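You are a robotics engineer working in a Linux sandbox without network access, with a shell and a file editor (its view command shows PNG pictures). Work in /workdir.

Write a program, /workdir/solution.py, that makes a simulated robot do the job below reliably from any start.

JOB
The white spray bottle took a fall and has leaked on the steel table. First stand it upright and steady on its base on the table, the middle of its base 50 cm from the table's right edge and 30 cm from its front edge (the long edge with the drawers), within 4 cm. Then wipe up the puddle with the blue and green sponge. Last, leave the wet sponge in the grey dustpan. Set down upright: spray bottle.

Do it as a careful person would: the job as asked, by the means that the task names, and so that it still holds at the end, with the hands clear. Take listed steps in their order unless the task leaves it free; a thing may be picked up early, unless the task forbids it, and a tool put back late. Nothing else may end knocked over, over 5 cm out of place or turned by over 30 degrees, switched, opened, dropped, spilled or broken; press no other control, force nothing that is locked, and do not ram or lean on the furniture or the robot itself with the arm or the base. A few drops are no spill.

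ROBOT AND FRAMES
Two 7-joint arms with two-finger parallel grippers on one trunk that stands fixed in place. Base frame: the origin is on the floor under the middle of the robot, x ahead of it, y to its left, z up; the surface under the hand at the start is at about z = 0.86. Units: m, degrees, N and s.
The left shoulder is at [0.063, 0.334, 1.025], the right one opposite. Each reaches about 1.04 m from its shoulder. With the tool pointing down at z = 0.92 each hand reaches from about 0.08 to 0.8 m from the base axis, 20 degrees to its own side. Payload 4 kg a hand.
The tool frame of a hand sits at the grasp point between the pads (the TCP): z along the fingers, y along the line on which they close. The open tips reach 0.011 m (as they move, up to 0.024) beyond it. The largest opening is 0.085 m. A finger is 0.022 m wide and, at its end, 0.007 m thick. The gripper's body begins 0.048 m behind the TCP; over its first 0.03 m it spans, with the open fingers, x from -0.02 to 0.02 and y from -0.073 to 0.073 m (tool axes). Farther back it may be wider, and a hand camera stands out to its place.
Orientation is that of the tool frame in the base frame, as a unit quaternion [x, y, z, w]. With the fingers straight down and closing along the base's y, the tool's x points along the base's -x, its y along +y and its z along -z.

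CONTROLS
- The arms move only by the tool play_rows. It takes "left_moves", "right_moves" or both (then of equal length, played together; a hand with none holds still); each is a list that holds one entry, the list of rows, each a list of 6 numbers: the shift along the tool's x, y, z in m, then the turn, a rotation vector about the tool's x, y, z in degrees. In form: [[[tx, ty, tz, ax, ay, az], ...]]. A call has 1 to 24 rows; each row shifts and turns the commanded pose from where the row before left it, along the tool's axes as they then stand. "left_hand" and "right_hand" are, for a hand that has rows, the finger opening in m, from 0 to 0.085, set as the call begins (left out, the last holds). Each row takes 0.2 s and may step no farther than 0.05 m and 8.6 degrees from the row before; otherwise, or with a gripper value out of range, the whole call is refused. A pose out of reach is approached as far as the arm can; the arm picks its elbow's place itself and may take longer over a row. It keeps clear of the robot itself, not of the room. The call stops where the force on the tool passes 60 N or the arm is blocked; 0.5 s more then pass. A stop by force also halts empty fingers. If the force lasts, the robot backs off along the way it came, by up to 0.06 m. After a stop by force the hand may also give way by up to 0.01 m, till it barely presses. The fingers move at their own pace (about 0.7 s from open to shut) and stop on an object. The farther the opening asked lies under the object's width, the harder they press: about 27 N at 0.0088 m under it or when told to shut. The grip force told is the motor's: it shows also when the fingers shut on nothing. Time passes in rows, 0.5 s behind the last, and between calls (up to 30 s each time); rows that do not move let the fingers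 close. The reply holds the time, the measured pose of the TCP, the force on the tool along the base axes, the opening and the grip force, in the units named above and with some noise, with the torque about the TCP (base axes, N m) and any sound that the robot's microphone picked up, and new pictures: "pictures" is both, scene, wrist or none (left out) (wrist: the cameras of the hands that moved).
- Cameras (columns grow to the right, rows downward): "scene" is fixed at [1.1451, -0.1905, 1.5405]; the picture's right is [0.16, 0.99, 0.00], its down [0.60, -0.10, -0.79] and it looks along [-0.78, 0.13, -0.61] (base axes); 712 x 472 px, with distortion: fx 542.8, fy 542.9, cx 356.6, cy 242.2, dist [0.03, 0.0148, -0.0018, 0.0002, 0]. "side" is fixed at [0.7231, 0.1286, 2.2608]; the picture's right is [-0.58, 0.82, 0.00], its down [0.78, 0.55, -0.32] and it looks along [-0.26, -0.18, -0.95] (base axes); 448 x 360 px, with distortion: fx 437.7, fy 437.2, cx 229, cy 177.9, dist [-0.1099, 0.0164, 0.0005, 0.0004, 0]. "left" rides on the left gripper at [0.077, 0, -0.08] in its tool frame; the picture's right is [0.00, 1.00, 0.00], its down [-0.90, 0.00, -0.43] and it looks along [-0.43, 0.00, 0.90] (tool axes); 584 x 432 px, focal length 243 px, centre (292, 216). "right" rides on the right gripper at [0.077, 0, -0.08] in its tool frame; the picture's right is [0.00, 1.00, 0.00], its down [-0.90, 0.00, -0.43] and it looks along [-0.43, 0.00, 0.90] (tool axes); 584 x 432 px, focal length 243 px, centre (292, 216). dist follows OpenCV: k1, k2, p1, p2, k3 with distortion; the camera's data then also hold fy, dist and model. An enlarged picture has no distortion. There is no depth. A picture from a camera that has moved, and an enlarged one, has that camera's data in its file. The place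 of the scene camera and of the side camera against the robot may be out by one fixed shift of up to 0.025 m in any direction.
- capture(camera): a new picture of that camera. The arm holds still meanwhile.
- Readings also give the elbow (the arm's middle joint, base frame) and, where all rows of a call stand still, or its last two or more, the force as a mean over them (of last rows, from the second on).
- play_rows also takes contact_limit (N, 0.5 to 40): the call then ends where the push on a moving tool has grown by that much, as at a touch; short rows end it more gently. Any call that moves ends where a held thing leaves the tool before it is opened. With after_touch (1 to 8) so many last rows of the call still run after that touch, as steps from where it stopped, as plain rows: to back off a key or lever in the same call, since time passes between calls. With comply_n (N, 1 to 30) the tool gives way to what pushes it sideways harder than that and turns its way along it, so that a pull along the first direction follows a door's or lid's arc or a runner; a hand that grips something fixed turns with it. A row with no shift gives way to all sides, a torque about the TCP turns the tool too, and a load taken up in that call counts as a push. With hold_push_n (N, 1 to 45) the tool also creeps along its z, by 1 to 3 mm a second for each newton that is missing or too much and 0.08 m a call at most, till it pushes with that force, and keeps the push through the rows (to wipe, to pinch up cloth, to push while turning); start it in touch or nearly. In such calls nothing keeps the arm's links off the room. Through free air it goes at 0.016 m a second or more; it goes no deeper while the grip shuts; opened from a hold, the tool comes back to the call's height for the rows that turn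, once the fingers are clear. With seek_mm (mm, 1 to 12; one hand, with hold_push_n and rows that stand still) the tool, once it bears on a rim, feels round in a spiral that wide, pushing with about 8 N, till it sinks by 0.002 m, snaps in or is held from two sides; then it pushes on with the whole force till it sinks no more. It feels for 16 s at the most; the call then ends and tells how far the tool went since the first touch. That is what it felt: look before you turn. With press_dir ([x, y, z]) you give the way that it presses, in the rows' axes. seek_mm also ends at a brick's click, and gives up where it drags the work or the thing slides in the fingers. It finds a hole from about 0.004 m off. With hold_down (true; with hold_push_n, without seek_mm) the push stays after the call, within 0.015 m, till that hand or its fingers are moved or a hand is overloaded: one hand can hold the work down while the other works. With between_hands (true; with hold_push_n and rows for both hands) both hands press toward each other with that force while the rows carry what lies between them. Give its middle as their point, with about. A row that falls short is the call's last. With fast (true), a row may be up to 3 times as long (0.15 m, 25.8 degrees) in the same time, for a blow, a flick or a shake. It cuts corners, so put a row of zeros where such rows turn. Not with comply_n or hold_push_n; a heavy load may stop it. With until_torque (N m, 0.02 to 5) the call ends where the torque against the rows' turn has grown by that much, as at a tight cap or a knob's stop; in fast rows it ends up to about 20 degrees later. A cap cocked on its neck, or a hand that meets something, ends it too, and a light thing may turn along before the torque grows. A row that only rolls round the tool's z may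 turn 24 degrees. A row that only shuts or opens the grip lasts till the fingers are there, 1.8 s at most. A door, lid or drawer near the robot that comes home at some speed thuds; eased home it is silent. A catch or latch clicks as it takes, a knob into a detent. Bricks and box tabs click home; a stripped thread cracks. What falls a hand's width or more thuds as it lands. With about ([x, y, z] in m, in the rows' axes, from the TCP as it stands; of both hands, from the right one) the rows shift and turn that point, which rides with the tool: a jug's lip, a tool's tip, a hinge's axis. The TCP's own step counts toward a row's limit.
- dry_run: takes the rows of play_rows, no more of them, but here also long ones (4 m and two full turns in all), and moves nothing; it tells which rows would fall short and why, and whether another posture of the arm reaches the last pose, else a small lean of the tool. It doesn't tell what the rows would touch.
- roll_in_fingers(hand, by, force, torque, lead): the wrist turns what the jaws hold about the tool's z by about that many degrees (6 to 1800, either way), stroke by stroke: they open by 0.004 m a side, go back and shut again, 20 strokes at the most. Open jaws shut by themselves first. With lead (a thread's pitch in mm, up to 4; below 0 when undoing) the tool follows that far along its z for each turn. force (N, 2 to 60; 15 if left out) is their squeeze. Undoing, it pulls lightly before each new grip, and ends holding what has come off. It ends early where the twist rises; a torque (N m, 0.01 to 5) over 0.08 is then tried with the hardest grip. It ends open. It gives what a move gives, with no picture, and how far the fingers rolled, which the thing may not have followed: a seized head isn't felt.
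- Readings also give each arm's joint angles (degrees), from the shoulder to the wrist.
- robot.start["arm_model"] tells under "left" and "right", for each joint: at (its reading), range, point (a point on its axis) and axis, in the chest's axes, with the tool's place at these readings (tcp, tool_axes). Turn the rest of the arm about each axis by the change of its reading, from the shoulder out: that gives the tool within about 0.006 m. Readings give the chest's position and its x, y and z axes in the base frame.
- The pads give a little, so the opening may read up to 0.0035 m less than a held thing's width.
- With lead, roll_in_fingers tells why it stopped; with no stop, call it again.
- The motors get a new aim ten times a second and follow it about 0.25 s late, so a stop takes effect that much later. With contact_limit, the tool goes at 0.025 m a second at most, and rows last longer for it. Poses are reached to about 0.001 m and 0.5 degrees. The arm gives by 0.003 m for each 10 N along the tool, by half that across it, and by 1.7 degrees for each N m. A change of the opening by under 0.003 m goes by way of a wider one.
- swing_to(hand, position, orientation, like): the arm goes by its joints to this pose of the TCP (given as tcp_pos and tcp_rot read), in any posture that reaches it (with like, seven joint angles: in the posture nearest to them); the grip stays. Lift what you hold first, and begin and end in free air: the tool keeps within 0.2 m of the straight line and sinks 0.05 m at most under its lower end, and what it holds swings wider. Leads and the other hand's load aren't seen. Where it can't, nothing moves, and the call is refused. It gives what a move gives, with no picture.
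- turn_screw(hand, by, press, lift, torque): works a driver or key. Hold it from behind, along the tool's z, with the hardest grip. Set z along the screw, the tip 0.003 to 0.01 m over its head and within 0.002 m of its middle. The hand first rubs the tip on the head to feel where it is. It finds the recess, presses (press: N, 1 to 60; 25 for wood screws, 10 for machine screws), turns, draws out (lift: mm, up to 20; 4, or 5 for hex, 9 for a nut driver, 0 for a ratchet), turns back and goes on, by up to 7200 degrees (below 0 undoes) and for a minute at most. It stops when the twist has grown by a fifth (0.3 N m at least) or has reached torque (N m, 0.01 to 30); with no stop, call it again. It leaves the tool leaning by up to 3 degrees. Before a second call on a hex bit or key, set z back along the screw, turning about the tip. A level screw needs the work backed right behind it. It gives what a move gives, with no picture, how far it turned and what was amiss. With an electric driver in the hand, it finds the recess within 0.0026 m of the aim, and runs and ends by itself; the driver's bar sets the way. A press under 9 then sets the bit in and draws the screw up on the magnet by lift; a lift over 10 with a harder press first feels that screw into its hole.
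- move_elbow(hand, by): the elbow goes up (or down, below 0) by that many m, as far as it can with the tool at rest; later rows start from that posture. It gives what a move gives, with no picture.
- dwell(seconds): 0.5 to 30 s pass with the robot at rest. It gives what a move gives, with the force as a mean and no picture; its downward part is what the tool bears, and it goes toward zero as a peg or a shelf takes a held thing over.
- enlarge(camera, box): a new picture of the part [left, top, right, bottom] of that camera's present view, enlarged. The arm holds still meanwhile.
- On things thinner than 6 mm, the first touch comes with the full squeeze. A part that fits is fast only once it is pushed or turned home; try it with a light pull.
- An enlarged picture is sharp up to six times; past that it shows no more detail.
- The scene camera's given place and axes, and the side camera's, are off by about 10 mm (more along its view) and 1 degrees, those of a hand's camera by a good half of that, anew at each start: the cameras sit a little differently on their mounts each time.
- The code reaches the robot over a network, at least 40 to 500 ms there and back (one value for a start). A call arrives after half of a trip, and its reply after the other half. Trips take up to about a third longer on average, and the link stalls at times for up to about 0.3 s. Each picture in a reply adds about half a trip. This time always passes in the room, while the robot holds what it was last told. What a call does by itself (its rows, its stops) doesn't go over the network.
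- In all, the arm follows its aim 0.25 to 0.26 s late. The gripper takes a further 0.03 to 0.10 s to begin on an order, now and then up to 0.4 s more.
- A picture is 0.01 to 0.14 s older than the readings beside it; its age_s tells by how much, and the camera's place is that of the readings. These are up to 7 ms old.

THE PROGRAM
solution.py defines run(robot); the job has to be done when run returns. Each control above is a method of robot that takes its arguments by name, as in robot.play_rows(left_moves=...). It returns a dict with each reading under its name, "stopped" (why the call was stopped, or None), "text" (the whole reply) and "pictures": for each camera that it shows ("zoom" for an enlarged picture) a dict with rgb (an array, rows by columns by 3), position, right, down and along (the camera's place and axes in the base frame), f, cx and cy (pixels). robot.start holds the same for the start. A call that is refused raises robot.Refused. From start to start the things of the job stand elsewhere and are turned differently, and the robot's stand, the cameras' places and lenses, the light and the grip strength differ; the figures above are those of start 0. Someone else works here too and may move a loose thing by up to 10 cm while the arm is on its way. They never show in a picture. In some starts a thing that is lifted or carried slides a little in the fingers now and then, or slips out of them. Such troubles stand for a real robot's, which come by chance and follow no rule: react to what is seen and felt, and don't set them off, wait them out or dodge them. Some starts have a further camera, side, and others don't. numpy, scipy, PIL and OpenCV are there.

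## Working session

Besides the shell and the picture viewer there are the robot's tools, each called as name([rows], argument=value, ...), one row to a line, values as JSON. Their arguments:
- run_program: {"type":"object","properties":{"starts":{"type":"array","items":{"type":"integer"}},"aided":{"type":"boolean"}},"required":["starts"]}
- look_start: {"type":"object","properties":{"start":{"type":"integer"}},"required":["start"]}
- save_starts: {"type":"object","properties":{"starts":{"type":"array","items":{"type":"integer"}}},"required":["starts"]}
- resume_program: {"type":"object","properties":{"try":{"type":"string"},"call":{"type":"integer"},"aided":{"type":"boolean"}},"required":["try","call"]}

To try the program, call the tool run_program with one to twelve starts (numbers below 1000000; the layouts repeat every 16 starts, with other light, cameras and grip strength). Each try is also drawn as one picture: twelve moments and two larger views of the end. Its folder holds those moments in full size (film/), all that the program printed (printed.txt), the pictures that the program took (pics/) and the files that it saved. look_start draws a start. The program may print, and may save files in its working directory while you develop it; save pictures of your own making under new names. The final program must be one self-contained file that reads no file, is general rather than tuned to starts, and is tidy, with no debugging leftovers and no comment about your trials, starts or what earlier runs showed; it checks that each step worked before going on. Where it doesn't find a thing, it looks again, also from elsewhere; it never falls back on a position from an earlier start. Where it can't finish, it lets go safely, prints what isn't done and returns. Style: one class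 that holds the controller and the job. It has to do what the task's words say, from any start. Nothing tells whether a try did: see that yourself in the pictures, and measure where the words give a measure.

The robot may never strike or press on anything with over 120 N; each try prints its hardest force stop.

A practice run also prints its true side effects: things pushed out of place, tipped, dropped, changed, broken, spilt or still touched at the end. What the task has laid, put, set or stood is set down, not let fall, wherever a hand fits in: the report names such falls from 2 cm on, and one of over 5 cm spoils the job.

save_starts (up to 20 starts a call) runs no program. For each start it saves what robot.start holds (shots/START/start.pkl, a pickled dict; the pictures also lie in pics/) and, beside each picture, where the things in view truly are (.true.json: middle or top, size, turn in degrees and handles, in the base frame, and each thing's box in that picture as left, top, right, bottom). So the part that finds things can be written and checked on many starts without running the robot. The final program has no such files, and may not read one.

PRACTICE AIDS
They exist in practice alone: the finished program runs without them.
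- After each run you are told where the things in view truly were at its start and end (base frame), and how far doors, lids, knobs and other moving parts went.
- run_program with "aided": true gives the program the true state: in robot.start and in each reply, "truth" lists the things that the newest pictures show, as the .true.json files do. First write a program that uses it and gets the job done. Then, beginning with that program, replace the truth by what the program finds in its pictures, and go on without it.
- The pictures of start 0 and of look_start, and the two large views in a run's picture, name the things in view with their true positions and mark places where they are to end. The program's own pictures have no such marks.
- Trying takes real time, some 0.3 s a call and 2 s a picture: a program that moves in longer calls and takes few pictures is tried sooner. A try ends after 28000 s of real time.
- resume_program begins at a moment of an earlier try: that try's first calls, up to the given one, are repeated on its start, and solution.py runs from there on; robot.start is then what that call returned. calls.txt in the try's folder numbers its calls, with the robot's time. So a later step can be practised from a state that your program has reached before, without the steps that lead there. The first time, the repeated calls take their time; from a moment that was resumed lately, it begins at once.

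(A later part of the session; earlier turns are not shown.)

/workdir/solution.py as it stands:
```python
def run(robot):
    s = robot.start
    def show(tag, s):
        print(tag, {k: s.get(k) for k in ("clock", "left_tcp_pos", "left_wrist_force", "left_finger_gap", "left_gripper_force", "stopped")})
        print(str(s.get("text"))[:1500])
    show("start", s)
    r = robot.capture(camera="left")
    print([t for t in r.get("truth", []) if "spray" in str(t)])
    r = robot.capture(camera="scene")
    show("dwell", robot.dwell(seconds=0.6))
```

resume_program(try="019_start2008", call=44, aided=true)

```text
start 2008: the program ran to its end; ended at 76 s after 3 calls; force stops 0; side effects: spray is still touched; sponge was laid on the spill, not wiped over it; picture: runs/021_start2008/film.png
truly, at the start (base frame, m): spray bottle middle [0.42, 0.211, 0.888], turned -75.0 degrees; buffer table top [0.65, 0.26, 0.86], turned -90.0 degrees; sponge middle [0.369, -0.244, 0.876]; dustpan top [0.64, -0.335, 0.865], turned -94.0 degrees; spray bottle trigger middle [0.323, 0.224, 0.888], turned to -0.0 degrees (shut 0.0, open 20.0); tape measure middle [0.631, 0.239, 0.893], turned 1.0 degrees; supply drawer middle [0.425, -0.09, 0.743], slid to 0.0 (shut 0.0, open 0.36)
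truly, at the end (base frame, m): spray bottle middle [0.492, 0.225, 0.995], turned 16.0 degrees; sponge middle [0.369, -0.244, 0.876]; dustpan top [0.64, -0.335, 0.865], turned -94.0 degrees; spray bottle trigger middle [0.457, 0.215, 1.085], turned to -0.0 degrees (shut 0.0, open 20.0); tape measure middle [0.631, 0.239, 0.893], turned 1.0 degrees; dustpan middle [0.643, -0.297, 0.892], turned -94.0 degrees
truly, parts that move: spray bottle trigger turns from 0 (shut) to 20 (open) degrees: -0 at the start, -0 to -0 on the way, -0 at the end; supply drawer slides from 0 (shut) to 360 (open) mm: 0 at the start, 0 to 0 on the way, 0 at the end; tool drawer slides from 0 (shut) to 360 (open) mm: 0 at the start, 0 to 0 on the way, 0 at the end
start {'clock': 74.0, 'left_tcp_pos': [0.4971, 0.2267, 1.1247], 'left_wrist_force': [0.4, -1.4, 1.5], 'left_finger_gap': 0.024, 'left_gripper_force': 24.8, 'stopped': None}
clock: 74.0
left_tcp_pos: [0.4971, 0.2267, 1.1247]
left_tcp_rot: [-0.133, 0.967, 0.025, 0.215]
left_wrist_force: [0.4, -1.4, 1.5]
left_wrist_torque: [-0.03, 0.06, -0.05]
left_finger_gap: 0.024
left_gripper_force: 24.8
left_joint angles: [15.3, 4.0, -8.8, 93.3, 17.7, 63.8, 135.2]
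left_elbow: [0.089, 0.3273, 1.446]
right_tcp_pos: [0.3705, -0.3013, 1.2197]
right_tcp_rot: [0.216, 0.975, -0.009, 0.044]
right_wrist_force: [-0.1, 0.7, -0.3]
right_wrist_torque: [-0.02, -0.01, 0.0]
right_finger_gap: 0.0852
right_gripper_force: 0.0
right_joint angles: [11.7, -2.1, 3.7, 76.8, 2.9, 100.9, 147.8]
right_elbow: [0.0442, -0.3393, 1.4455]
left joints allow a turn about the tool's z of: [40.0, -310.0]
chest position: [0.0, -0.0001, 1.0249]
chest axes: [[1.0, 0.0, 0.0], [0.0, 1.0, 0.0], [0.0, 0.0, 1.0]]
[{'name': 'spray bottle', 'centre': [0.492, 0.225, 0.995], 'size': [0.111, 0.058, 0.27], 'yaw': 16.0, 'tilt': 0, 'foot_top_z': [0.86, 1.13]}, {'name': 'spray bottle trigger', 'centre': [0.457, 0.215, 1.085], 'handles': [[0.45, 0.213, 1.08]], 'moves': 'turns', 'axis': [0.27, -0.96, 0.0], 'pivot': [0.461, 0.216, 1.108], 'now': -0.0, 'shut_open': [0.0, 20.0]}]
dwell {'clock': 76.0, 'left_tcp_pos': [0.4971, 0.2267, 1.1247], 'left_wrist_force': [-0.3, 0.9, 2.8], 'left_finger_gap': 0.024, 'left_gripper_force': 34.2, 'stopped': None}
clock: 76.0
left_tcp_pos: [0.4971, 0.2267, 1.1247]
left_tcp_rot: [-0.133, 0.967, 0.025, 0.215]
left_wrist_force: [-0.3, 0.9, 2.8]
left_mean force: [0.37, 0.17, 2.7]
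left_wrist_torque: [0.0, -0.01, -0.03]
left_finger_gap: 0.024
left_gripper_force: 34.2
left_joint angles: [15.4, 4.0, -8.8, 93.3, 17.7, 63.8, 135.1]
left_elbow: [0.089, 0.3273, 1.446]
right_tcp_pos: [0.3704, -0.3013, 1.2198]
right_tcp_rot: [0.216, 0.975, -0.009, 0.044]
right_wrist_force: [-0.3, 0.1, 0.3]
right_mean force: [-0.01, 0.11, 0.23]
right_wrist_torque: [-0.02, -0.03, 0.03]
right_finger_gap: 0.0852
right_gripper_force: 0.0
right_joint angles: [11.7, -2.1, 3.7, 76.8, 2.9, 100.9, 147.8]
right_elbow: [0.0442, -0.3393, 1.4455]
chest position: [0.0, -0.0001, 1.0249]
chest axes: [[1.0, 0.0, 0.0], [0.0, 1.0, 0.0], [0.0, 0.0, 1.0]]
```

resume_program(try="019_start2008", call=43, aided=true)

```text
start 2008: the program ran to its end; ended at 75 s after 3 calls; force stops 0; side effects: spray is still touched; sponge was laid on the spill, not wiped over it; picture: runs/022_start2008/film.png
truly, at the start (base frame, m): spray bottle middle [0.42, 0.211, 0.888], turned -75.0 degrees; buffer table top [0.65, 0.26, 0.86], turned -90.0 degrees; sponge middle [0.369, -0.244, 0.876]; dustpan top [0.64, -0.335, 0.865], turned -94.0 degrees; spray bottle trigger middle [0.323, 0.224, 0.888], turned to -0.0 degrees (shut 0.0, open 20.0); tape measure middle [0.631, 0.239, 0.893], turned 1.0 degrees; supply drawer middle [0.425, -0.09, 0.743], slid to 0.0 (shut 0.0, open 0.36)
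truly, at the end (base frame, m): spray bottle middle [0.495, 0.226, 0.996], turned 16.0 degrees; sponge middle [0.369, -0.244, 0.876]; dustpan top [0.64, -0.335, 0.865], turned -94.0 degrees; spray bottle trigger middle [0.46, 0.216, 1.086], turned to -0.0 degrees (shut 0.0, open 20.0); tape measure middle [0.631, 0.239, 0.893], turned 1.0 degrees; dustpan middle [0.643, -0.297, 0.892], turned -94.0 degrees
truly, parts that move: spray bottle trigger turns from 0 (shut) to 20 (open) degrees: -0 at the start, -0 to -0 on the way, -0 at the end; supply drawer slides from 0 (shut) to 360 (open) mm: 0 at the start, 0 to 0 on the way, 0 at the end; tool drawer slides from 0 (shut) to 360 (open) mm: 0 at the start, 0 to 0 on the way, 0 at the end
start {'clock': 72.7, 'left_tcp_pos': [0.4974, 0.2272, 1.1133], 'left_wrist_force': [-0.8, -0.8, -5.3], 'left_finger_gap': 0.024, 'left_gripper_force': 33.9, 'stopped': None}
clock: 72.7
left_tcp_pos: [0.4974, 0.2272, 1.1133]
left_tcp_rot: [-0.132, 0.967, 0.033, 0.214]
left_wrist_force: [-0.8, -0.8, -5.3]
left_wrist_torque: [0.1, 0.09, -0.02]
left_finger_gap: 0.024
left_gripper_force: 33.9
left_joint angles: [15.9, 4.7, -8.9, 94.6, 19.1, 62.8, 133.8]
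left_elbow: [0.093, 0.3253, 1.445]
right_tcp_pos: [0.3705, -0.3012, 1.2197]
right_tcp_rot: [0.216, 0.975, -0.009, 0.044]
right_wrist_force: [-0.2, 0.7, -0.3]
right_wrist_torque: [-0.02, -0.02, 0.0]
right_finger_gap: 0.0852
right_gripper_force: 0.0
right_joint angles: [11.7, -2.1, 3.7, 76.8, 2.9, 100.9, 147.8]
right_elbow: [0.0442, -0.3393, 1.4455]
left joints allow a turn about the tool's z of: [40.0, -310.0]
chest position: [0.0001, -0.0001, 1.0249]
chest axes: [[1.0, 0.0, -0.0001], [0.0, 1.0, 0.0], [0.0001, 0.0, 1.0]]
[{'name': 'spray bottle', 'centre': [0.494, 0.226, 0.995], 'size': [0.111, 0.058, 0.27], 'yaw': 16.0, 'tilt': 1, 'foot_top_z': [0.86, 1.131]}, {'name': 'spray bottle trigger', 'centre': [0.46, 0.216, 1.086], 'handles': [[0.453, 0.214, 1.081]], 'moves': 'turns', 'axis': [0.28, -0.96, 0.0], 'pivot': [0.464, 0.217, 1.109], 'now': -0.0, 'shut_open': [0.0, 20.0]}]
dwell {'clock': 74.7, 'left_tcp_pos': [0.4979, 0.2272, 1.1137], 'left_wrist_force': [0.3, -0.4, -7.9], 'left_finger_gap': 0.024, 'left_gripper_force': 34.2, 'stopped': None}
clock: 74.7
left_tcp_pos: [0.4979, 0.2272, 1.1137]
left_tcp_rot: [-0.132, 0.967, 0.031, 0.216]
left_wrist_force: [0.3, -0.4, -7.9]
left_mean force: [0.21, -0.09, -7.88]
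left_wrist_torque: [0.01, -0.01, 0.01]
left_finger_gap: 0.024
left_gripper_force: 34.2
left_joint angles: [15.7, 4.5, -8.9, 94.8, 18.9, 62.4, 133.9]
left_elbow: [0.0906, 0.3248, 1.4463]
right_tcp_pos: [0.3706, -0.3012, 1.2197]
right_tcp_rot: [0.216, 0.975, -0.009, 0.044]
right_wrist_force: [0.1, 0.1, 0.3]
right_mean force: [-0.22, 0.27, -0.06]
right_wrist_torque: [0.02, 0.03, 0.02]
right_finger_gap: 0.0852
right_gripper_force: 0.1
right_joint angles: [11.7, -2.2, 3.7, 76.8, 2.9, 100.9, 147.8]
right_elbow: [0.0442, -0.3393, 1.4455]
chest position: [0.0001, 0.0, 1.0249]
chest axes: [[1.0, 0.0, -0.0001], [0.0, 1.0, -0.0001], [0.0001, 0.0001, 1.0]]
```

```bash
cd /workdir && cp dev/final_960b.py solution.py && md5sum solution.py && python3 -m py_compile solution.py
```

```text
960b567958c8cd0d1bb55b0ac4baee02  solution.py
```

run_program(starts=[7301,18442,52003,90118,134567,246812,377777,481519,603210,777004])

```text
start 7301: the program ran to its end; ended at 206 s after 97 calls; force stops 0; side effects: none; picture: runs/023_start7301/film.png
truly, at the start (base frame, m): spray bottle middle [0.42, 0.156, 0.888], turned -75.0 degrees; buffer table top [0.65, 0.21, 0.86], turned -90.0 degrees; sponge middle [0.442, -0.273, 0.876]; dustpan top [0.68, -0.346, 0.865], turned -90.0 degrees; spray bottle trigger middle [0.323, 0.169, 0.888], turned to -0.0 degrees (shut 0.0, open 20.0); tape measure middle [0.631, 0.184, 0.893], turned 1.0 degrees; dustpan middle [0.68, -0.308, 0.892], turned -90.0 degrees
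truly, at the end (base frame, m): spray bottle middle [0.558, 0.003, 0.995], turned 18.0 degrees; buffer table top [0.65, 0.21, 0.86], turned -90.0 degrees; sponge middle [0.682, -0.347, 0.88]; dustpan top [0.68, -0.346, 0.865], turned -90.0 degrees; spray bottle trigger middle [0.524, -0.008, 1.085], turned to -0.0 degrees (shut 0.0, open 20.0); tape measure middle [0.631, 0.184, 0.893], turned 1.0 degrees
truly, parts that move: spray bottle trigger turns from 0 (shut) to 20 (open) degrees: -0 at the start, -0 to -0 on the way, -0 at the end; supply drawer slides from 0 (shut) to 360 (open) mm: 0 at the start, 0 to 0 on the way, 0 at the end; kitchen scale tare button slides from 0 (shut) to 2 (open) mm: -0 at the start, -0 to -0 on the way, -0 at the end

start 18442: the program ran to its end; ended at 222 s after 100 calls; force stops 0; side effects: none; picture: runs/023_start18442/film.png
truly, at the start (base frame, m): spray bottle middle [0.47, 0.186, 0.888], turned -75.0 degrees; buffer table top [0.7, 0.21, 0.86], turned -90.0 degrees; sponge middle [0.448, -0.405, 0.876]; dustpan top [0.672, -0.252, 0.865], turned 96.0 degrees; spray bottle trigger middle [0.373, 0.199, 0.888], turned to -0.0 degrees (shut 0.0, open 20.0); tape measure middle [0.681, 0.214, 0.893], turned 1.0 degrees
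truly, at the end (base frame, m): spray bottle middle [0.611, 0.001, 0.995], turned 15.0 degrees; buffer table top [0.7, 0.21, 0.86], turned -90.0 degrees; sponge middle [0.679, -0.253, 0.88]; dustpan top [0.672, -0.252, 0.865], turned 96.0 degrees; spray bottle trigger middle [0.576, -0.008, 1.085], turned to -0.0 degrees (shut 0.0, open 20.0)
truly, parts that move: spray bottle trigger turns from 0 (shut) to 20 (open) degrees: -0 at the start, -0 to -0 on the way, -0 at the end; supply drawer slides from 0 (shut) to 360 (open) mm: 0 at the start, 0 to 0 on the way, 0 at the end; tool drawer slides from 0 (shut) to 360 (open) mm: 0 at the start, 0 to 0 on the way, 0 at the end; kitchen scale tare button slides from 0 (shut) to 2 (open) mm: -0 at the start, -0 to -0 on the way, -0 at the end

start 52003: the program ran to its end; ended at 185 s after 94 calls; force stops 0; side effects: none; picture: runs/023_start52003/film.png
truly, at the start (base frame, m): spray bottle middle [0.337, 0.274, 0.887], turned -75.0 degrees; buffer table top [0.6, 0.26, 0.86], turned -90.0 degrees; sponge middle [0.327, -0.207, 0.876]; dustpan top [0.581, -0.233, 0.865], turned 83.0 degrees; spray bottle trigger middle [0.241, 0.286, 0.885], turned to -0.0 degrees (shut 0.0, open 20.0); dustpan middle [0.576, -0.271, 0.892], turned 83.0 degrees; tape measure middle [0.549, 0.3, 0.893], turned 1.0 degrees; supply drawer middle [0.375, -0.09, 0.743], slid to 0.0 (shut 0.0, open 0.36)
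truly, at the end (base frame, m): spray bottle middle [0.511, 0.059, 0.995], turned 19.0 degrees; buffer table top [0.6, 0.26, 0.86], turned -90.0 degrees; sponge middle [0.572, -0.227, 0.88]; dustpan top [0.581, -0.233, 0.865], turned 83.0 degrees; spray bottle trigger middle [0.476, 0.047, 1.085], turned to -0.0 degrees (shut 0.0, open 20.0); tape measure middle [0.549, 0.3, 0.893], turned 1.0 degrees; dustpan middle [0.576, -0.271, 0.892], turned 83.0 degrees
truly, parts that move: spray bottle trigger turns from 0 (shut) to 20 (open) degrees: -0 at the start, -0 to -0 on the way, -0 at the end; supply drawer slides from 0 (shut) to 360 (open) mm: 0 at the start, 0 to 0 on the way, 0 at the end; kitchen scale tare button slides from 0 (shut) to 2 (open) mm: -0 at the start, -0 to -0 on the way, -0 at the end; tool drawer slides from 0 (shut) to 360 (open) mm: 0 at the start, 0 to 0 on the way, 0 at the end

start 90118: the program ran to its end; ended at 188 s after 95 calls; force stops 0; side effects: none; picture: runs/023_start90118/film.png
truly, at the start (base frame, m): spray bottle middle [0.391, 0.221, 0.888], turned -75.0 degrees; buffer table top [0.65, 0.21, 0.86], turned -90.0 degrees; sponge middle [0.431, -0.297, 0.876]; dustpan top [0.65, -0.28, 0.865], turned -90.0 degrees; spray bottle trigger middle [0.294, 0.233, 0.888], turned to -0.0 degrees (shut 0.0, open 20.0); tape measure middle [0.601, 0.25, 0.893], turned 1.0 degrees
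truly, at the end (base frame, m): spray bottle middle [0.561, 0.003, 0.995], turned 16.0 degrees; buffer table top [0.65, 0.21, 0.86], turned -90.0 degrees; sponge middle [0.647, -0.282, 0.88]; dustpan top [0.65, -0.28, 0.865], turned -90.0 degrees; spray bottle trigger middle [0.526, -0.007, 1.085], turned to -0.0 degrees (shut 0.0, open 20.0); tape measure middle [0.601, 0.25, 0.893], turned 1.0 degrees; dustpan middle [0.65, -0.242, 0.892], turned -90.0 degrees
truly, parts that move: spray bottle trigger turns from 0 (shut) to 20 (open) degrees: -0 at the start, -0 to -0 on the way, -0 at the end; supply drawer slides from 0 (shut) to 360 (open) mm: 0 at the start, 0 to 0 on the way, 0 at the end; tool drawer slides from 0 (shut) to 360 (open) mm: 0 at the start, 0 to 0 on the way, 0 at the end; kitchen scale tare button slides from 0 (shut) to 2 (open) mm: -0 at the start, -0 to -0 on the way, -0 at the end

start 134567: the program ran to its end; ended at 213 s after 100 calls; force stops 0; side effects: none; picture: runs/023_start134567/film.png
truly, at the start (base frame, m): spray bottle middle [0.42, 0.209, 0.888], turned -75.0 degrees; buffer table top [0.65, 0.26, 0.86], turned -90.0 degrees; sponge middle [0.474, -0.313, 0.876]; dustpan top [0.68, -0.293, 0.865], turned -90.0 degrees; spray bottle trigger middle [0.323, 0.222, 0.888], turned to -0.0 degrees (shut 0.0, open 20.0); dustpan middle [0.68, -0.255, 0.892], turned -90.0 degrees; tape measure middle [0.631, 0.237, 0.893], turned 1.0 degrees
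truly, at the end (base frame, m): spray bottle middle [0.559, 0.048, 0.995], turned 15.0 degrees; buffer table top [0.65, 0.26, 0.86], turned -90.0 degrees; sponge middle [0.678, -0.297, 0.88]; dustpan top [0.68, -0.293, 0.865], turned -90.0 degrees; spray bottle trigger middle [0.524, 0.038, 1.085], turned to -0.0 degrees (shut 0.0, open 20.0); tape measure middle [0.631, 0.237, 0.893], turned 1.0 degrees
truly, parts that move: spray bottle trigger turns from 0 (shut) to 20 (open) degrees: -0 at the start, -0 to -0 on the way, -0 at the end; supply drawer slides from 0 (shut) to 360 (open) mm: 0 at the start, 0 to 0 on the way, 0 at the end; kitchen scale tare button slides from 0 (shut) to 2 (open) mm: -0 at the start, -0 to -0 on the way, -0 at the end

start 246812: the program ran to its end; ended at 214 s after 103 calls; force stops 0; side effects: none; picture: runs/023_start246812/film.png
truly, at the start (base frame, m): spray bottle middle [0.406, 0.272, 0.888], turned -75.0 degrees; buffer table top [0.6, 0.26, 0.86], turned -90.0 degrees; sponge middle [0.392, -0.254, 0.876]; dustpan top [0.628, -0.316, 0.865], turned -103.0 degrees; spray bottle trigger middle [0.309, 0.285, 0.888], turned to -0.0 degrees (shut 0.0, open 20.0); dustpan middle [0.637, -0.279, 0.892], turned -103.0 degrees; tape measure middle [0.617, 0.3, 0.893], turned 1.0 degrees
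truly, at the end (base frame, m): spray bottle middle [0.507, 0.059, 0.995], turned 15.0 degrees; buffer table top [0.6, 0.26, 0.86], turned -90.0 degrees; sponge middle [0.631, -0.317, 0.88]; dustpan top [0.628, -0.316, 0.865], turned -103.0 degrees; spray bottle trigger middle [0.472, 0.05, 1.085], turned to -0.0 degrees (shut 0.0, open 20.0); tape measure middle [0.617, 0.3, 0.893], turned 1.0 degrees; dustpan middle [0.637, -0.279, 0.892], turned -103.0 degrees
truly, parts that move: spray bottle trigger turns from 0 (shut) to 20 (open) degrees: -0 at the start, -0 to -0 on the way, -0 at the end; feed pusher slides from 0 (shut) to 1280 (open) mm: 0 at the start, 0 to 0 on the way, 0 at the end; kitchen scale tare button slides from 0 (shut) to 2 (open) mm: -0 at the start, -0 to -0 on the way, -0 at the end

start 377777: the program ran to its end; ended at 225 s after 100 calls; force stops 0; side effects: none; picture: runs/023_start377777/film.png
truly, at the start (base frame, m): spray bottle middle [0.345, 0.3, 0.887], turned -86.0 degrees; buffer table top [0.65, 0.26, 0.86], turned -90.0 degrees; sponge middle [0.313, -0.315, 0.876]; dustpan top [0.62, -0.23, 0.865], turned -90.0 degrees; spray bottle trigger middle [0.253, 0.33, 0.885], turned to -0.0 degrees (shut 0.0, open 20.0); tape measure middle [0.571, 0.3, 0.893], turned 1.0 degrees; dustpan middle [0.62, -0.192, 0.892], turned -90.0 degrees
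truly, at the end (base frame, m): spray bottle middle [0.563, 0.05, 0.995], turned 15.0 degrees; buffer table top [0.65, 0.26, 0.86], turned -90.0 degrees; sponge middle [0.617, -0.235, 0.88]; dustpan top [0.62, -0.23, 0.865], turned -90.0 degrees; spray bottle trigger middle [0.527, 0.04, 1.085], turned to -0.0 degrees (shut 0.0, open 20.0); tape measure middle [0.571, 0.3, 0.893], turned 1.0 degrees; dustpan middle [0.62, -0.192, 0.892], turned -90.0 degrees
truly, parts that move: spray bottle trigger turns from 0 (shut) to 20 (open) degrees: -0 at the start, -0 to -0 on the way, -0 at the end; kitchen scale tare button slides from 0 (shut) to 2 (open) mm: -0 at the start, -0 to -0 on the way, -0 at the end; tool drawer slides from 0 (shut) to 360 (open) mm: 0 at the start, 0 to 0 on the way, 0 at the end; supply drawer slides from 0 (shut) to 360 (open) mm: 0 at the start, 0 to 0 on the way, 0 at the end

start 481519: the program ran to its end; ended at 233 s after 122 calls; force stops 0; side effects: none; picture: runs/023_start481519/film.png
truly, at the start (base frame, m): spray bottle middle [0.37, 0.177, 0.888], turned -75.0 degrees; buffer table top [0.6, 0.26, 0.86], turned -90.0 degrees; sponge middle [0.402, -0.198, 0.876]; dustpan top [0.63, -0.325, 0.865], turned -90.0 degrees; spray bottle trigger middle [0.273, 0.19, 0.888], turned to -0.0 degrees (shut 0.0, open 20.0); tape measure middle [0.581, 0.205, 0.893], turned 1.0 degrees
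truly, at the end (base frame, m): spray bottle middle [0.508, 0.058, 0.995], turned 18.0 degrees; sponge middle [0.631, -0.325, 0.88]; dustpan top [0.63, -0.325, 0.865], turned -90.0 degrees; spray bottle trigger middle [0.473, 0.046, 1.085], turned to -0.0 degrees (shut 0.0, open 20.0); tape measure middle [0.581, 0.205, 0.893], turned 1.0 degrees; dustpan middle [0.63, -0.287, 0.892], turned -90.0 degrees
truly, parts that move: spray bottle trigger turns from 0 (shut) to 20 (open) degrees: -0 at the start, -0 to 0.1 on the way, -0 at the end; supply drawer slides from 0 (shut) to 360 (open) mm: 0 at the start, 0 to 0 on the way, 0 at the end; kitchen scale tare button slides from 0 (shut) to 2 (open) mm: -0 at the start, -0 to -0 on the way, -0 at the end; feed pusher slides from 0 (shut) to 1280 (open) mm: 0 at the start, 0 to 0 on the way, 0 at the end

start 603210: the program ran to its end; ended at 228 s after 98 calls; force stops 0; side effects: none; picture: runs/023_start603210/film.png
truly, at the start (base frame, m): spray bottle middle [0.47, 0.186, 0.888], turned -75.0 degrees; buffer table top [0.7, 0.21, 0.86], turned -90.0 degrees; sponge middle [0.448, -0.405, 0.876]; dustpan top [0.672, -0.252, 0.865], turned 96.0 degrees; spray bottle trigger middle [0.373, 0.199, 0.888], turned to -0.0 degrees (shut 0.0, open 20.0); tape measure middle [0.681, 0.214, 0.893], turned 1.0 degrees
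truly, at the end (base frame, m): spray bottle middle [0.613, 0.003, 0.995], turned 11.0 degrees; buffer table top [0.7, 0.21, 0.86], turned -90.0 degrees; sponge middle [0.678, -0.247, 0.88]; dustpan top [0.672, -0.252, 0.865], turned 96.0 degrees; spray bottle trigger middle [0.577, -0.004, 1.085], turned to -0.0 degrees (shut 0.0, open 20.0)
truly, parts that move: spray bottle trigger turns from 0 (shut) to 20 (open) degrees: -0 at the start, -0 to -0 on the way, -0 at the end; supply drawer slides from 0 (shut) to 360 (open) mm: 0 at the start, 0 to 0 on the way, 0 at the end; tool drawer slides from 0 (shut) to 360 (open) mm: 0 at the start, 0 to 0 on the way, 0 at the end; kitchen scale tare button slides from 0 (shut) to 2 (open) mm: -0 at the start, -0 to -0 on the way, -0 at the end

start 777004: the program ran to its end; ended at 197 s after 98 calls; force stops 0; side effects: none; picture: runs/023_start777004/film.png
truly, at the start (base frame, m): spray bottle middle [0.406, 0.272, 0.888], turned -75.0 degrees; buffer table top [0.6, 0.26, 0.86], turned -90.0 degrees; sponge middle [0.392, -0.254, 0.876]; dustpan top [0.628, -0.316, 0.865], turned -103.0 degrees; spray bottle trigger middle [0.309, 0.285, 0.888], turned to -0.0 degrees (shut 0.0, open 20.0); dustpan middle [0.637, -0.279, 0.892], turned -103.0 degrees; tape measure middle [0.617, 0.3, 0.893], turned 1.0 degrees
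truly, at the end (base frame, m): spray bottle middle [0.513, 0.054, 0.995], turned 19.0 degrees; buffer table top [0.6, 0.26, 0.86], turned -90.0 degrees; sponge middle [0.632, -0.318, 0.88]; dustpan top [0.628, -0.316, 0.865], turned -103.0 degrees; spray bottle trigger middle [0.479, 0.042, 1.085], turned to -0.0 degrees (shut 0.0, open 20.0); tape measure middle [0.617, 0.3, 0.893], turned 1.0 degrees; dustpan middle [0.637, -0.279, 0.892], turned -103.0 degrees
truly, parts that move: spray bottle trigger turns from 0 (shut) to 20 (open) degrees: -0 at the start, -0 to -0 on the way, -0 at the end; supply drawer slides from 0 (shut) to 360 (open) mm: 0 at the start, 0 to 0 on the way, 0 at the end; feed pusher slides from 0 (shut) to 1280 (open) mm: 0 at the start, 0 to 0 on the way, 0 at the end; kitchen scale tare button slides from 0 (shut) to 2 (open) mm: -0 at the start, -0 to -0 on the way, -0 at the end
```

```bash
cd /workdir && for d in runs/023_*; do echo $d $(wc -c < $d/printed.txt) $(ls $d/pics | grep png | grep -v '^000' | sed 's/.png//; s/_left/L/; s/_right/R/; s/_scene/S/' | tr '\n' ' '); done; ls runs/023_start7301/film; python3 - <<'E'
import cv2, glob, os, numpy as np
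starts=[7301, 18442, 52003, 90118, 134567, 246812, 377777, 481519, 603210, 777004]
ims=[]
for s in starts:
    fs=sorted(glob.glob(f'runs/023_start{s}/film/*'))
    fs=[f for f in fs if os.path.basename(f)[0].isdigit()]
    for f in (fs[0],fs[-1]):
        im=cv2.resize(cv2.imread(f),(480,300))
        cv2.putText(im,str(s),(5,22),0,0.7,(0,0,255),2)
        ims.append(im)
cv2.imwrite('viz/end_c.png',np.vstack([np.hstack(ims[i:i+4]) for i in range(0,20,4)]))
E
```

```text
runs/023_start134567 0 002L 004L 007L 013R 015R 018R 020R 023R 024L 028L 030L 033L 047L 051L 054L 056L 074L 077R 081R 083R 109R 111R 113R 120R 121R 125L
runs/023_start18442 0 002L 004L 007L 009R 016R 018R 021R 023R 024L 028L 030L 033L 048L 052L 055L 057L 075L 078R 082R 084R 110R 112R 114R 121R 122R 126L
runs/023_start246812 0 002L 004L 007L 011R 014R 021R 023R 026R 027L 031L 033L 036L 050L 054L 057L 059L 079L 082R 084R 086R 112R 114R 116R 123R 124R 128L
runs/023_start377777 0 002L 004L 007L 009R 012R 014R 017R 019R 020L 025L 027L 030L 044L 048L 051L 053L 075L 078R 082R 084R 110R 112R 114R 121R 122R 126L
runs/023_start481519 0 002L 004L 006L 009R 015R 017R 020R 022R 023L 027L 029L 032L 041L 044L 046L 049L 061L 065L 068L 070L 081L 085L 087L 089L 103L 106R 108R 110R 133R 136R 138R 145R 146R 150L
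runs/023_start52003 0 002L 004L 006L 009R 011R 014R 016R 019R 020L 024L 026L 029L 042L 046L 049L 051L 069L 072R 074R 076R 101R 103R 106R 113R 114R 118L
runs/023_start603210 0 002L 004L 007L 010R 016R 019R 021R 024R 025L 029L 032L 034L 048L 052L 055L 057L 074L 077R 081R 083R 109R 111R 113R 120R 121R 125L
runs/023_start7301 0 002L 004L 007L 013R 015R 018R 021R 023R 024L 028L 031L 033L 047L 051L 054L 056L 073L 076R 078R 080R 105R 107R 108S 110R 117R 118R 122L
runs/023_start777004 0 002L 004L 007L 013R 015R 018R 020R 023R 024L 028L 030L 033L 046L 050L 053L 055L 071L 074R 076R 078R 104R 106R 107S 109R 116R 117R 121L
runs/023_start90118 0 002L 004L 007L 009R 011R 014R 016R 019R 020L 024L 026L 029L 043L 047L 050L 052L 070L 073R 075R 077R 102R 104R 107R 114R 115R 119L
00_0s.png
01_20s.png
02_33s.png
03_52s.png
04_69s.png
05_81s.png
06_100s.png
07_114s.png
08_139s.png
09_168s.png
10_183s.png
11_206s.png
```

View /workdir/runs/023_start481519/film.png

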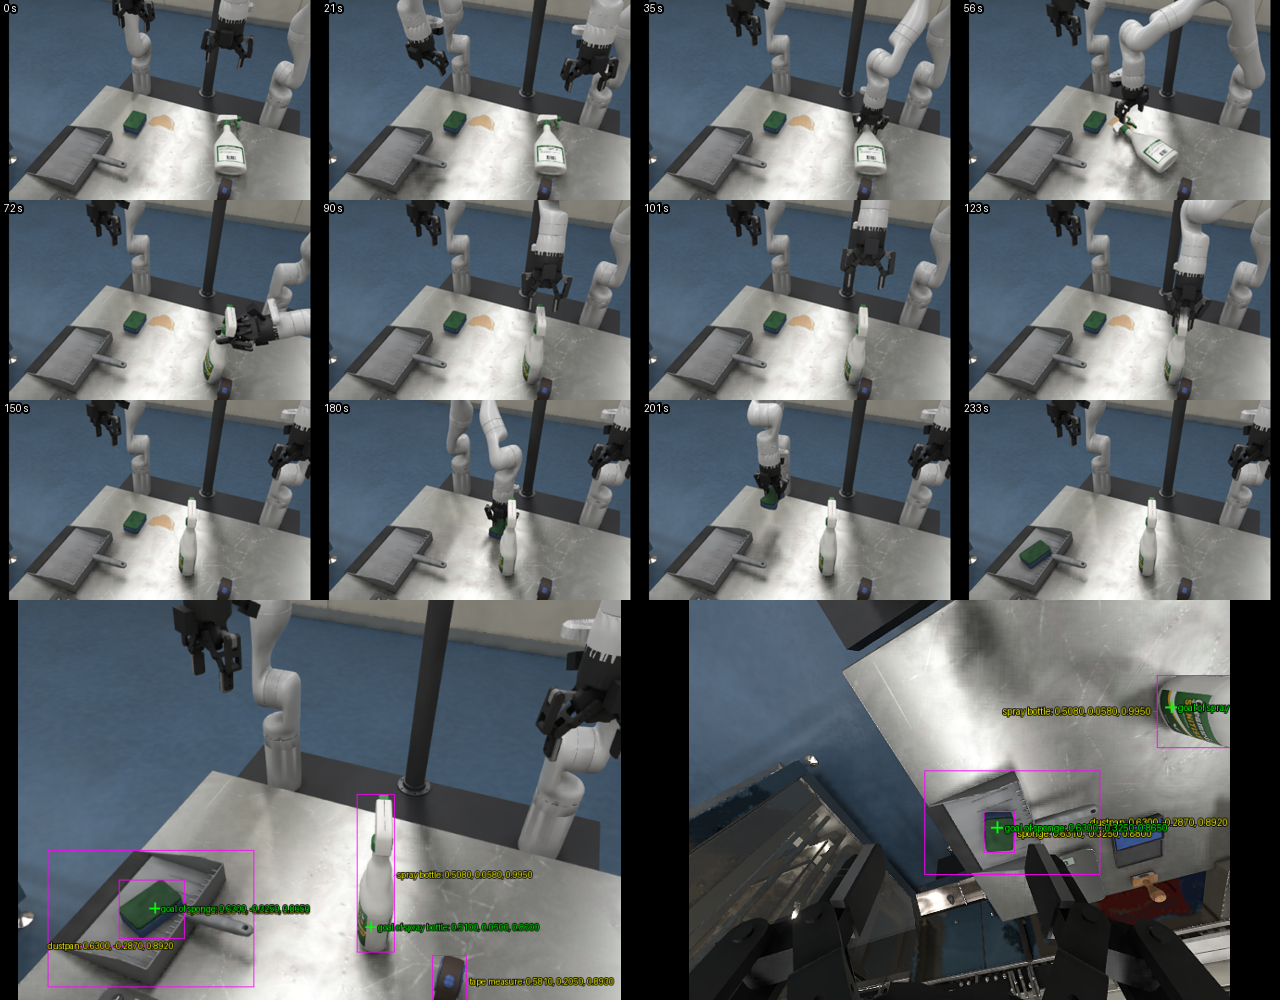

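```bash
cd /workdir && python3 - <<'E'
import cv2, glob, os, numpy as np
fs=[f'runs/023_start481519/pics/{n}_left.png' for n in ('032','041','044','049','061','070','081','089','103')]
ims=[]
for f in fs:
    im=cv2.imread(f); cv2.putText(im,os.path.basename(f),(5,22),0,0.7,(0,0,255),2); ims.append(im)
cv2.imwrite('viz/chk481519.png',np.vstack([np.hstack(ims[i:i+3]) for i in range(0,9,3)]))
E
sed -n 22,72p runs/023_start481519/calls.txt | tr '\n' ';'; cat runs/023_start481519/calls.txt | head -3
```

```text
22 29.7 s play_rows;23 29.8 s capture;24 31.7 s play_rows;25 31.7 s capture;26 34.8 s play_rows;27 34.9 s capture;28 36.6 s play_rows;29 40.5 s play_rows;30 44.7 s play_rows;31 47.6 s play_rows;32 49.2 s play_rows;33 51.9 s play_rows;34 52.0 s capture;35 55.6 s play_rows;36 55.7 s capture;37 57.6 s play_rows;38 57.7 s capture;39 60.9 s play_rows;40 61.0 s capture;41 62.7 s play_rows;42 67.3 s play_rows;43 72.5 s play_rows;44 73.4 s play_rows;45 74.7 s play_rows;46 76.1 s play_rows;47 78.8 s play_rows;48 80.2 s play_rows;49 80.3 s capture;50 84.5 s play_rows;51 88.3 s play_rows;52 88.3 s capture;53 90.1 s play_rows;54 90.2 s capture;55 93.3 s play_rows;56 93.3 s capture;57 95.0 s play_rows;58 96.0 s play_rows;59 96.9 s play_rows;60 98.5 s play_rows;61 101.3 s play_rows;62 105.0 s play_rows;63 108.8 s play_rows;64 108.9 s capture;65 113.0 s play_rows;66 116.8 s play_rows;67 116.9 s capture;68 118.5 s play_rows;69 118.5 s capture;70 121.6 s play_rows;71 121.7 s capture;72 123.3 s play_rows;1 1.6 s play_rows
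2 1.6 s capture
3 2.9 s play_rows
```

View /workdir/viz/end_c.png

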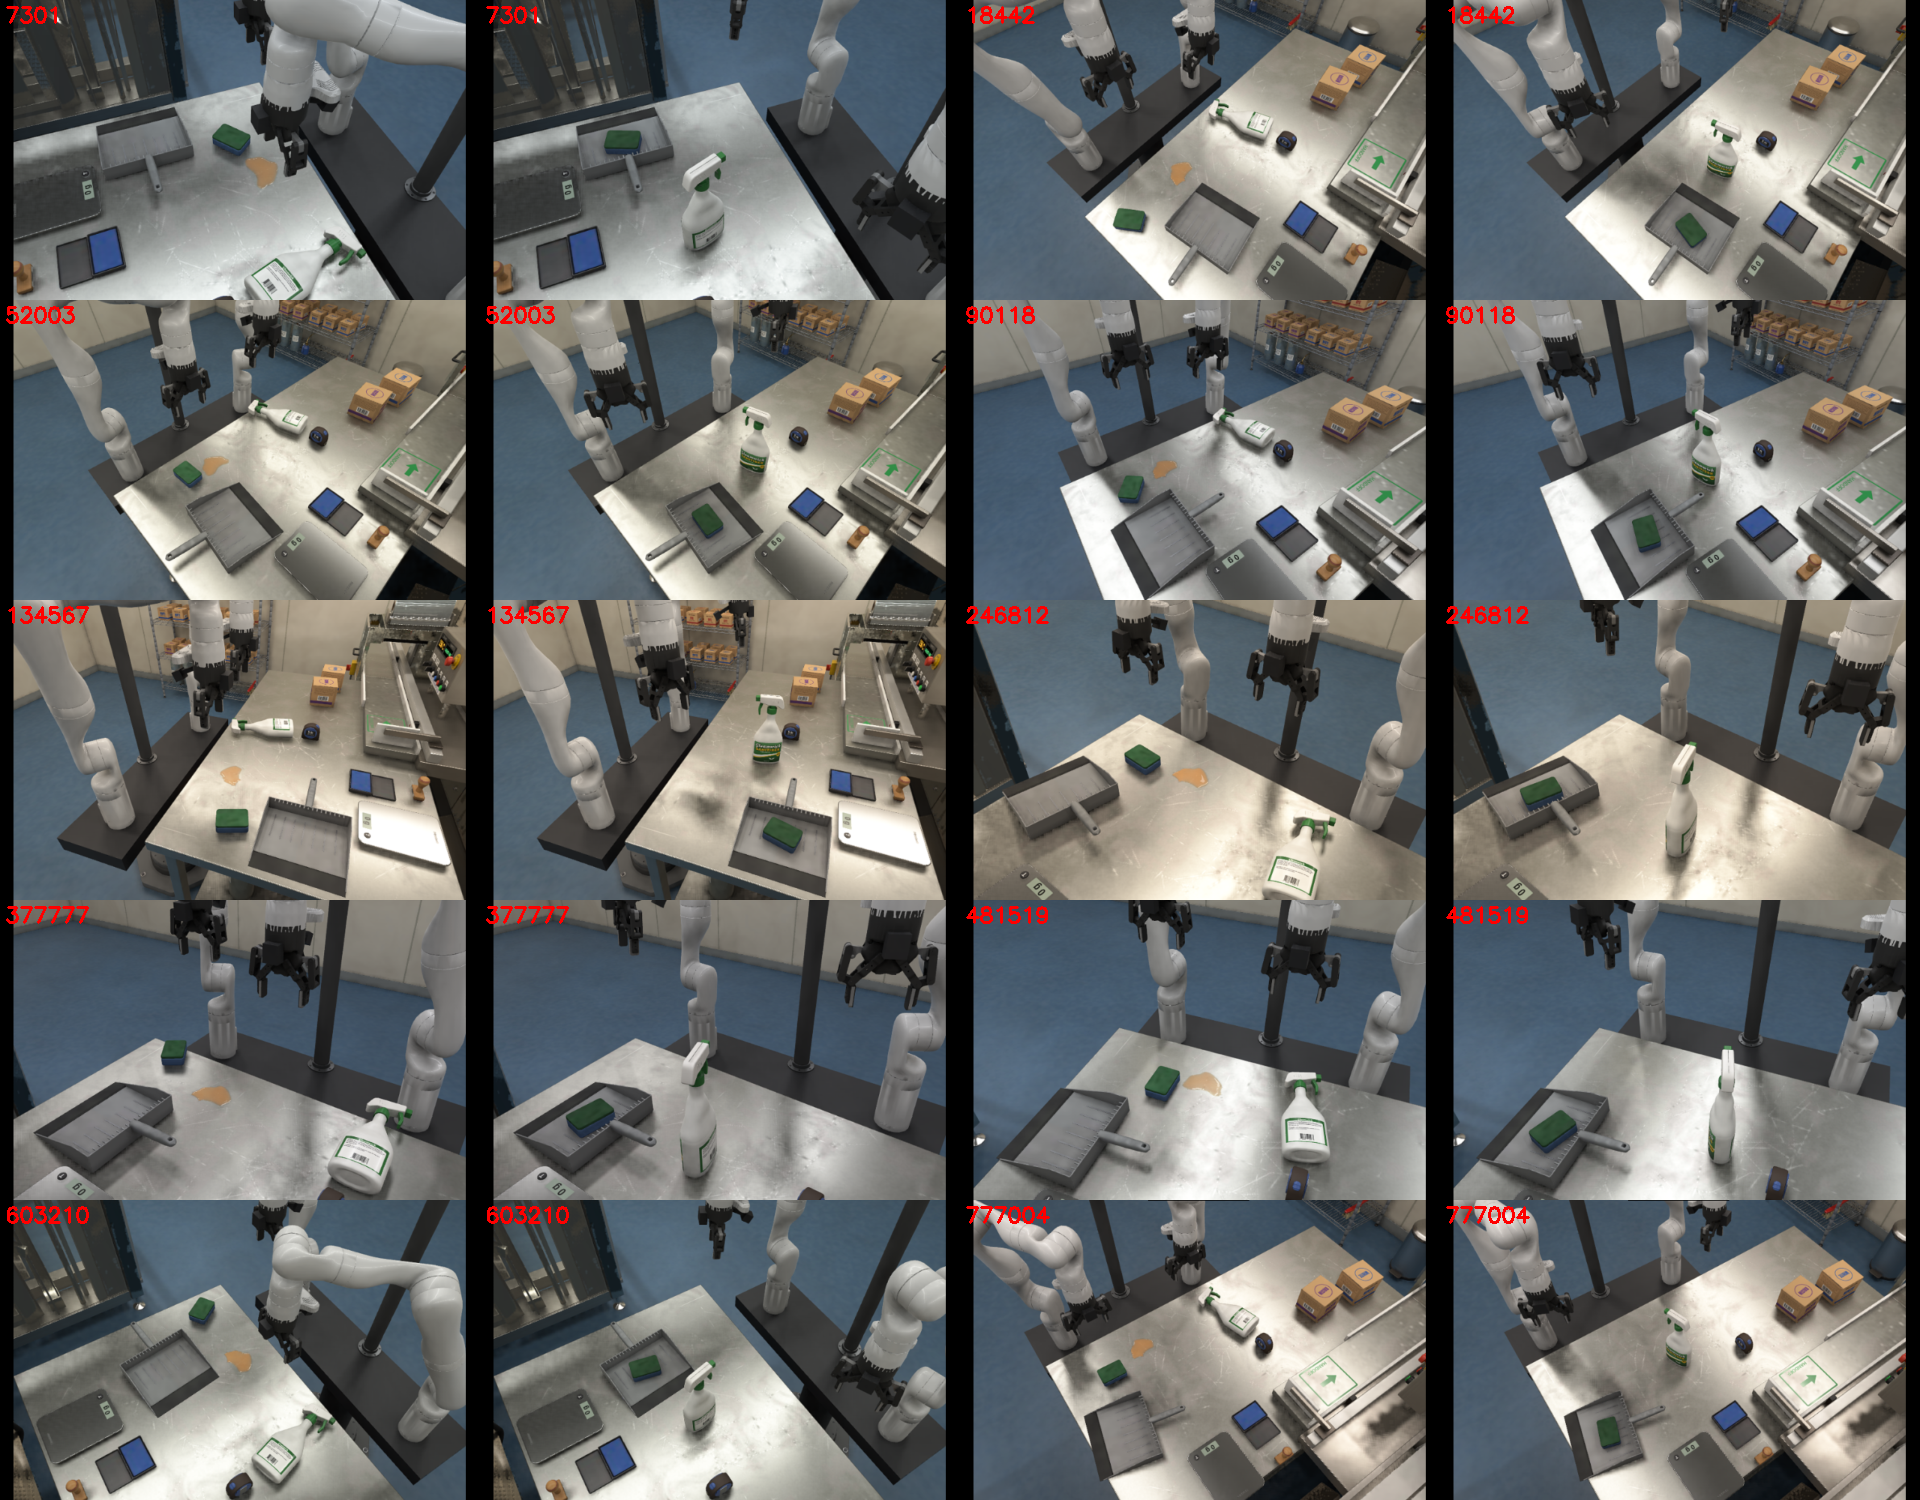

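View /workdir/viz/chk481519.png

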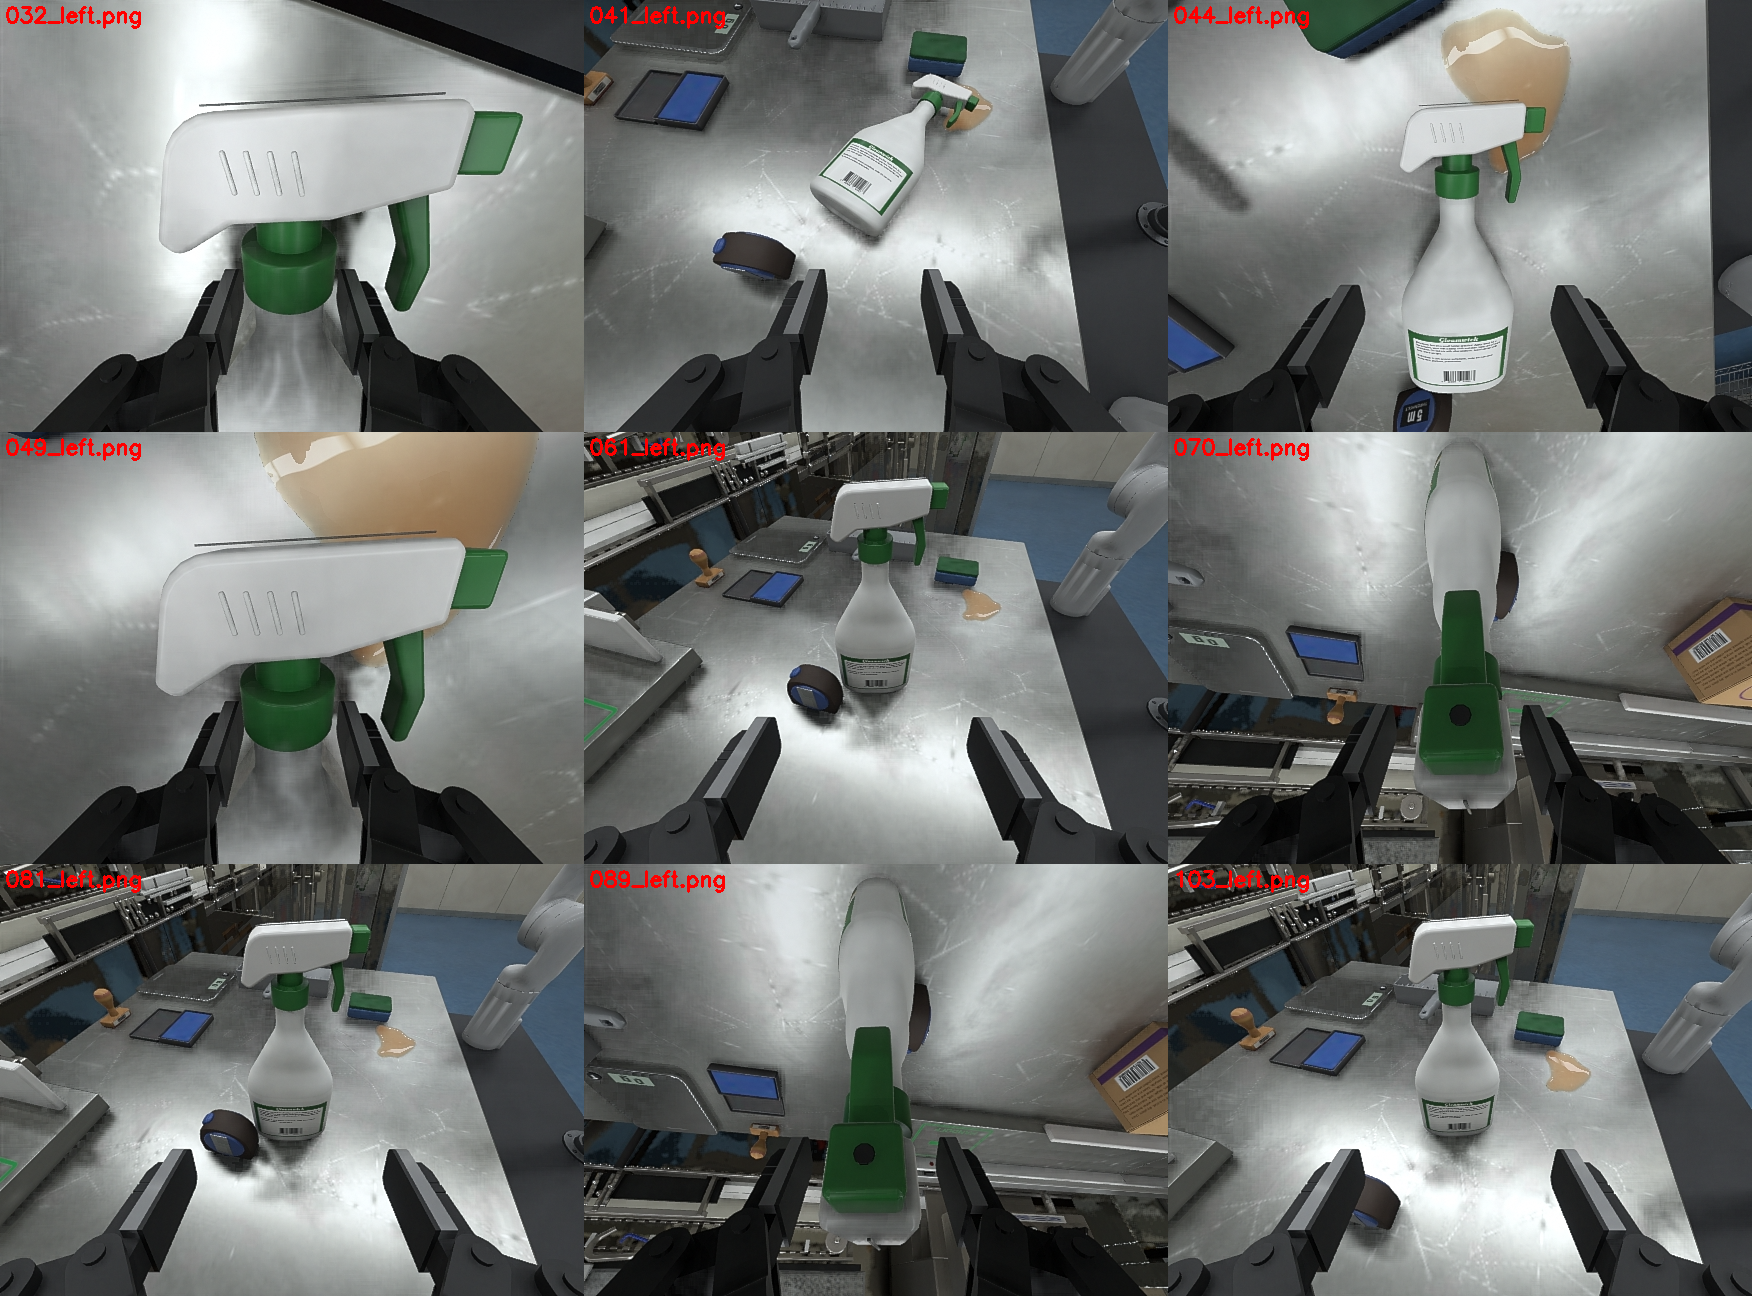

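```bash
cd /workdir && md5sum solution.py runs/023_start7301/solution.py && python3 - <<'E'
import numpy as np
E=[((.558,.003),(.65,.21)),((.611,.001),(.7,.21)),((.511,.059),(.6,.26)),((.561,.003),(.65,.21)),((.559,.048),(.65,.26)),((.507,.059),(.6,.26)),((.563,.05),(.65,.26)),((.508,.058),(.6,.26)),((.613,.003),(.7,.21)),((.513,.054),(.6,.26))]
print([round(1000*float(np.linalg.norm(np.array(b)-np.array(t)+(.09,.21))),1) for b,t in E])
E
```

```text
960b567958c8cd0d1bb55b0ac4baee02  solution.py
960b567958c8cd0d1bb55b0ac4baee02  runs/023_start7301/solution.py
[3.6, 1.4, 9.1, 3.2, 2.2, 9.5, 3.0, 8.2, 4.2, 5.0]
```

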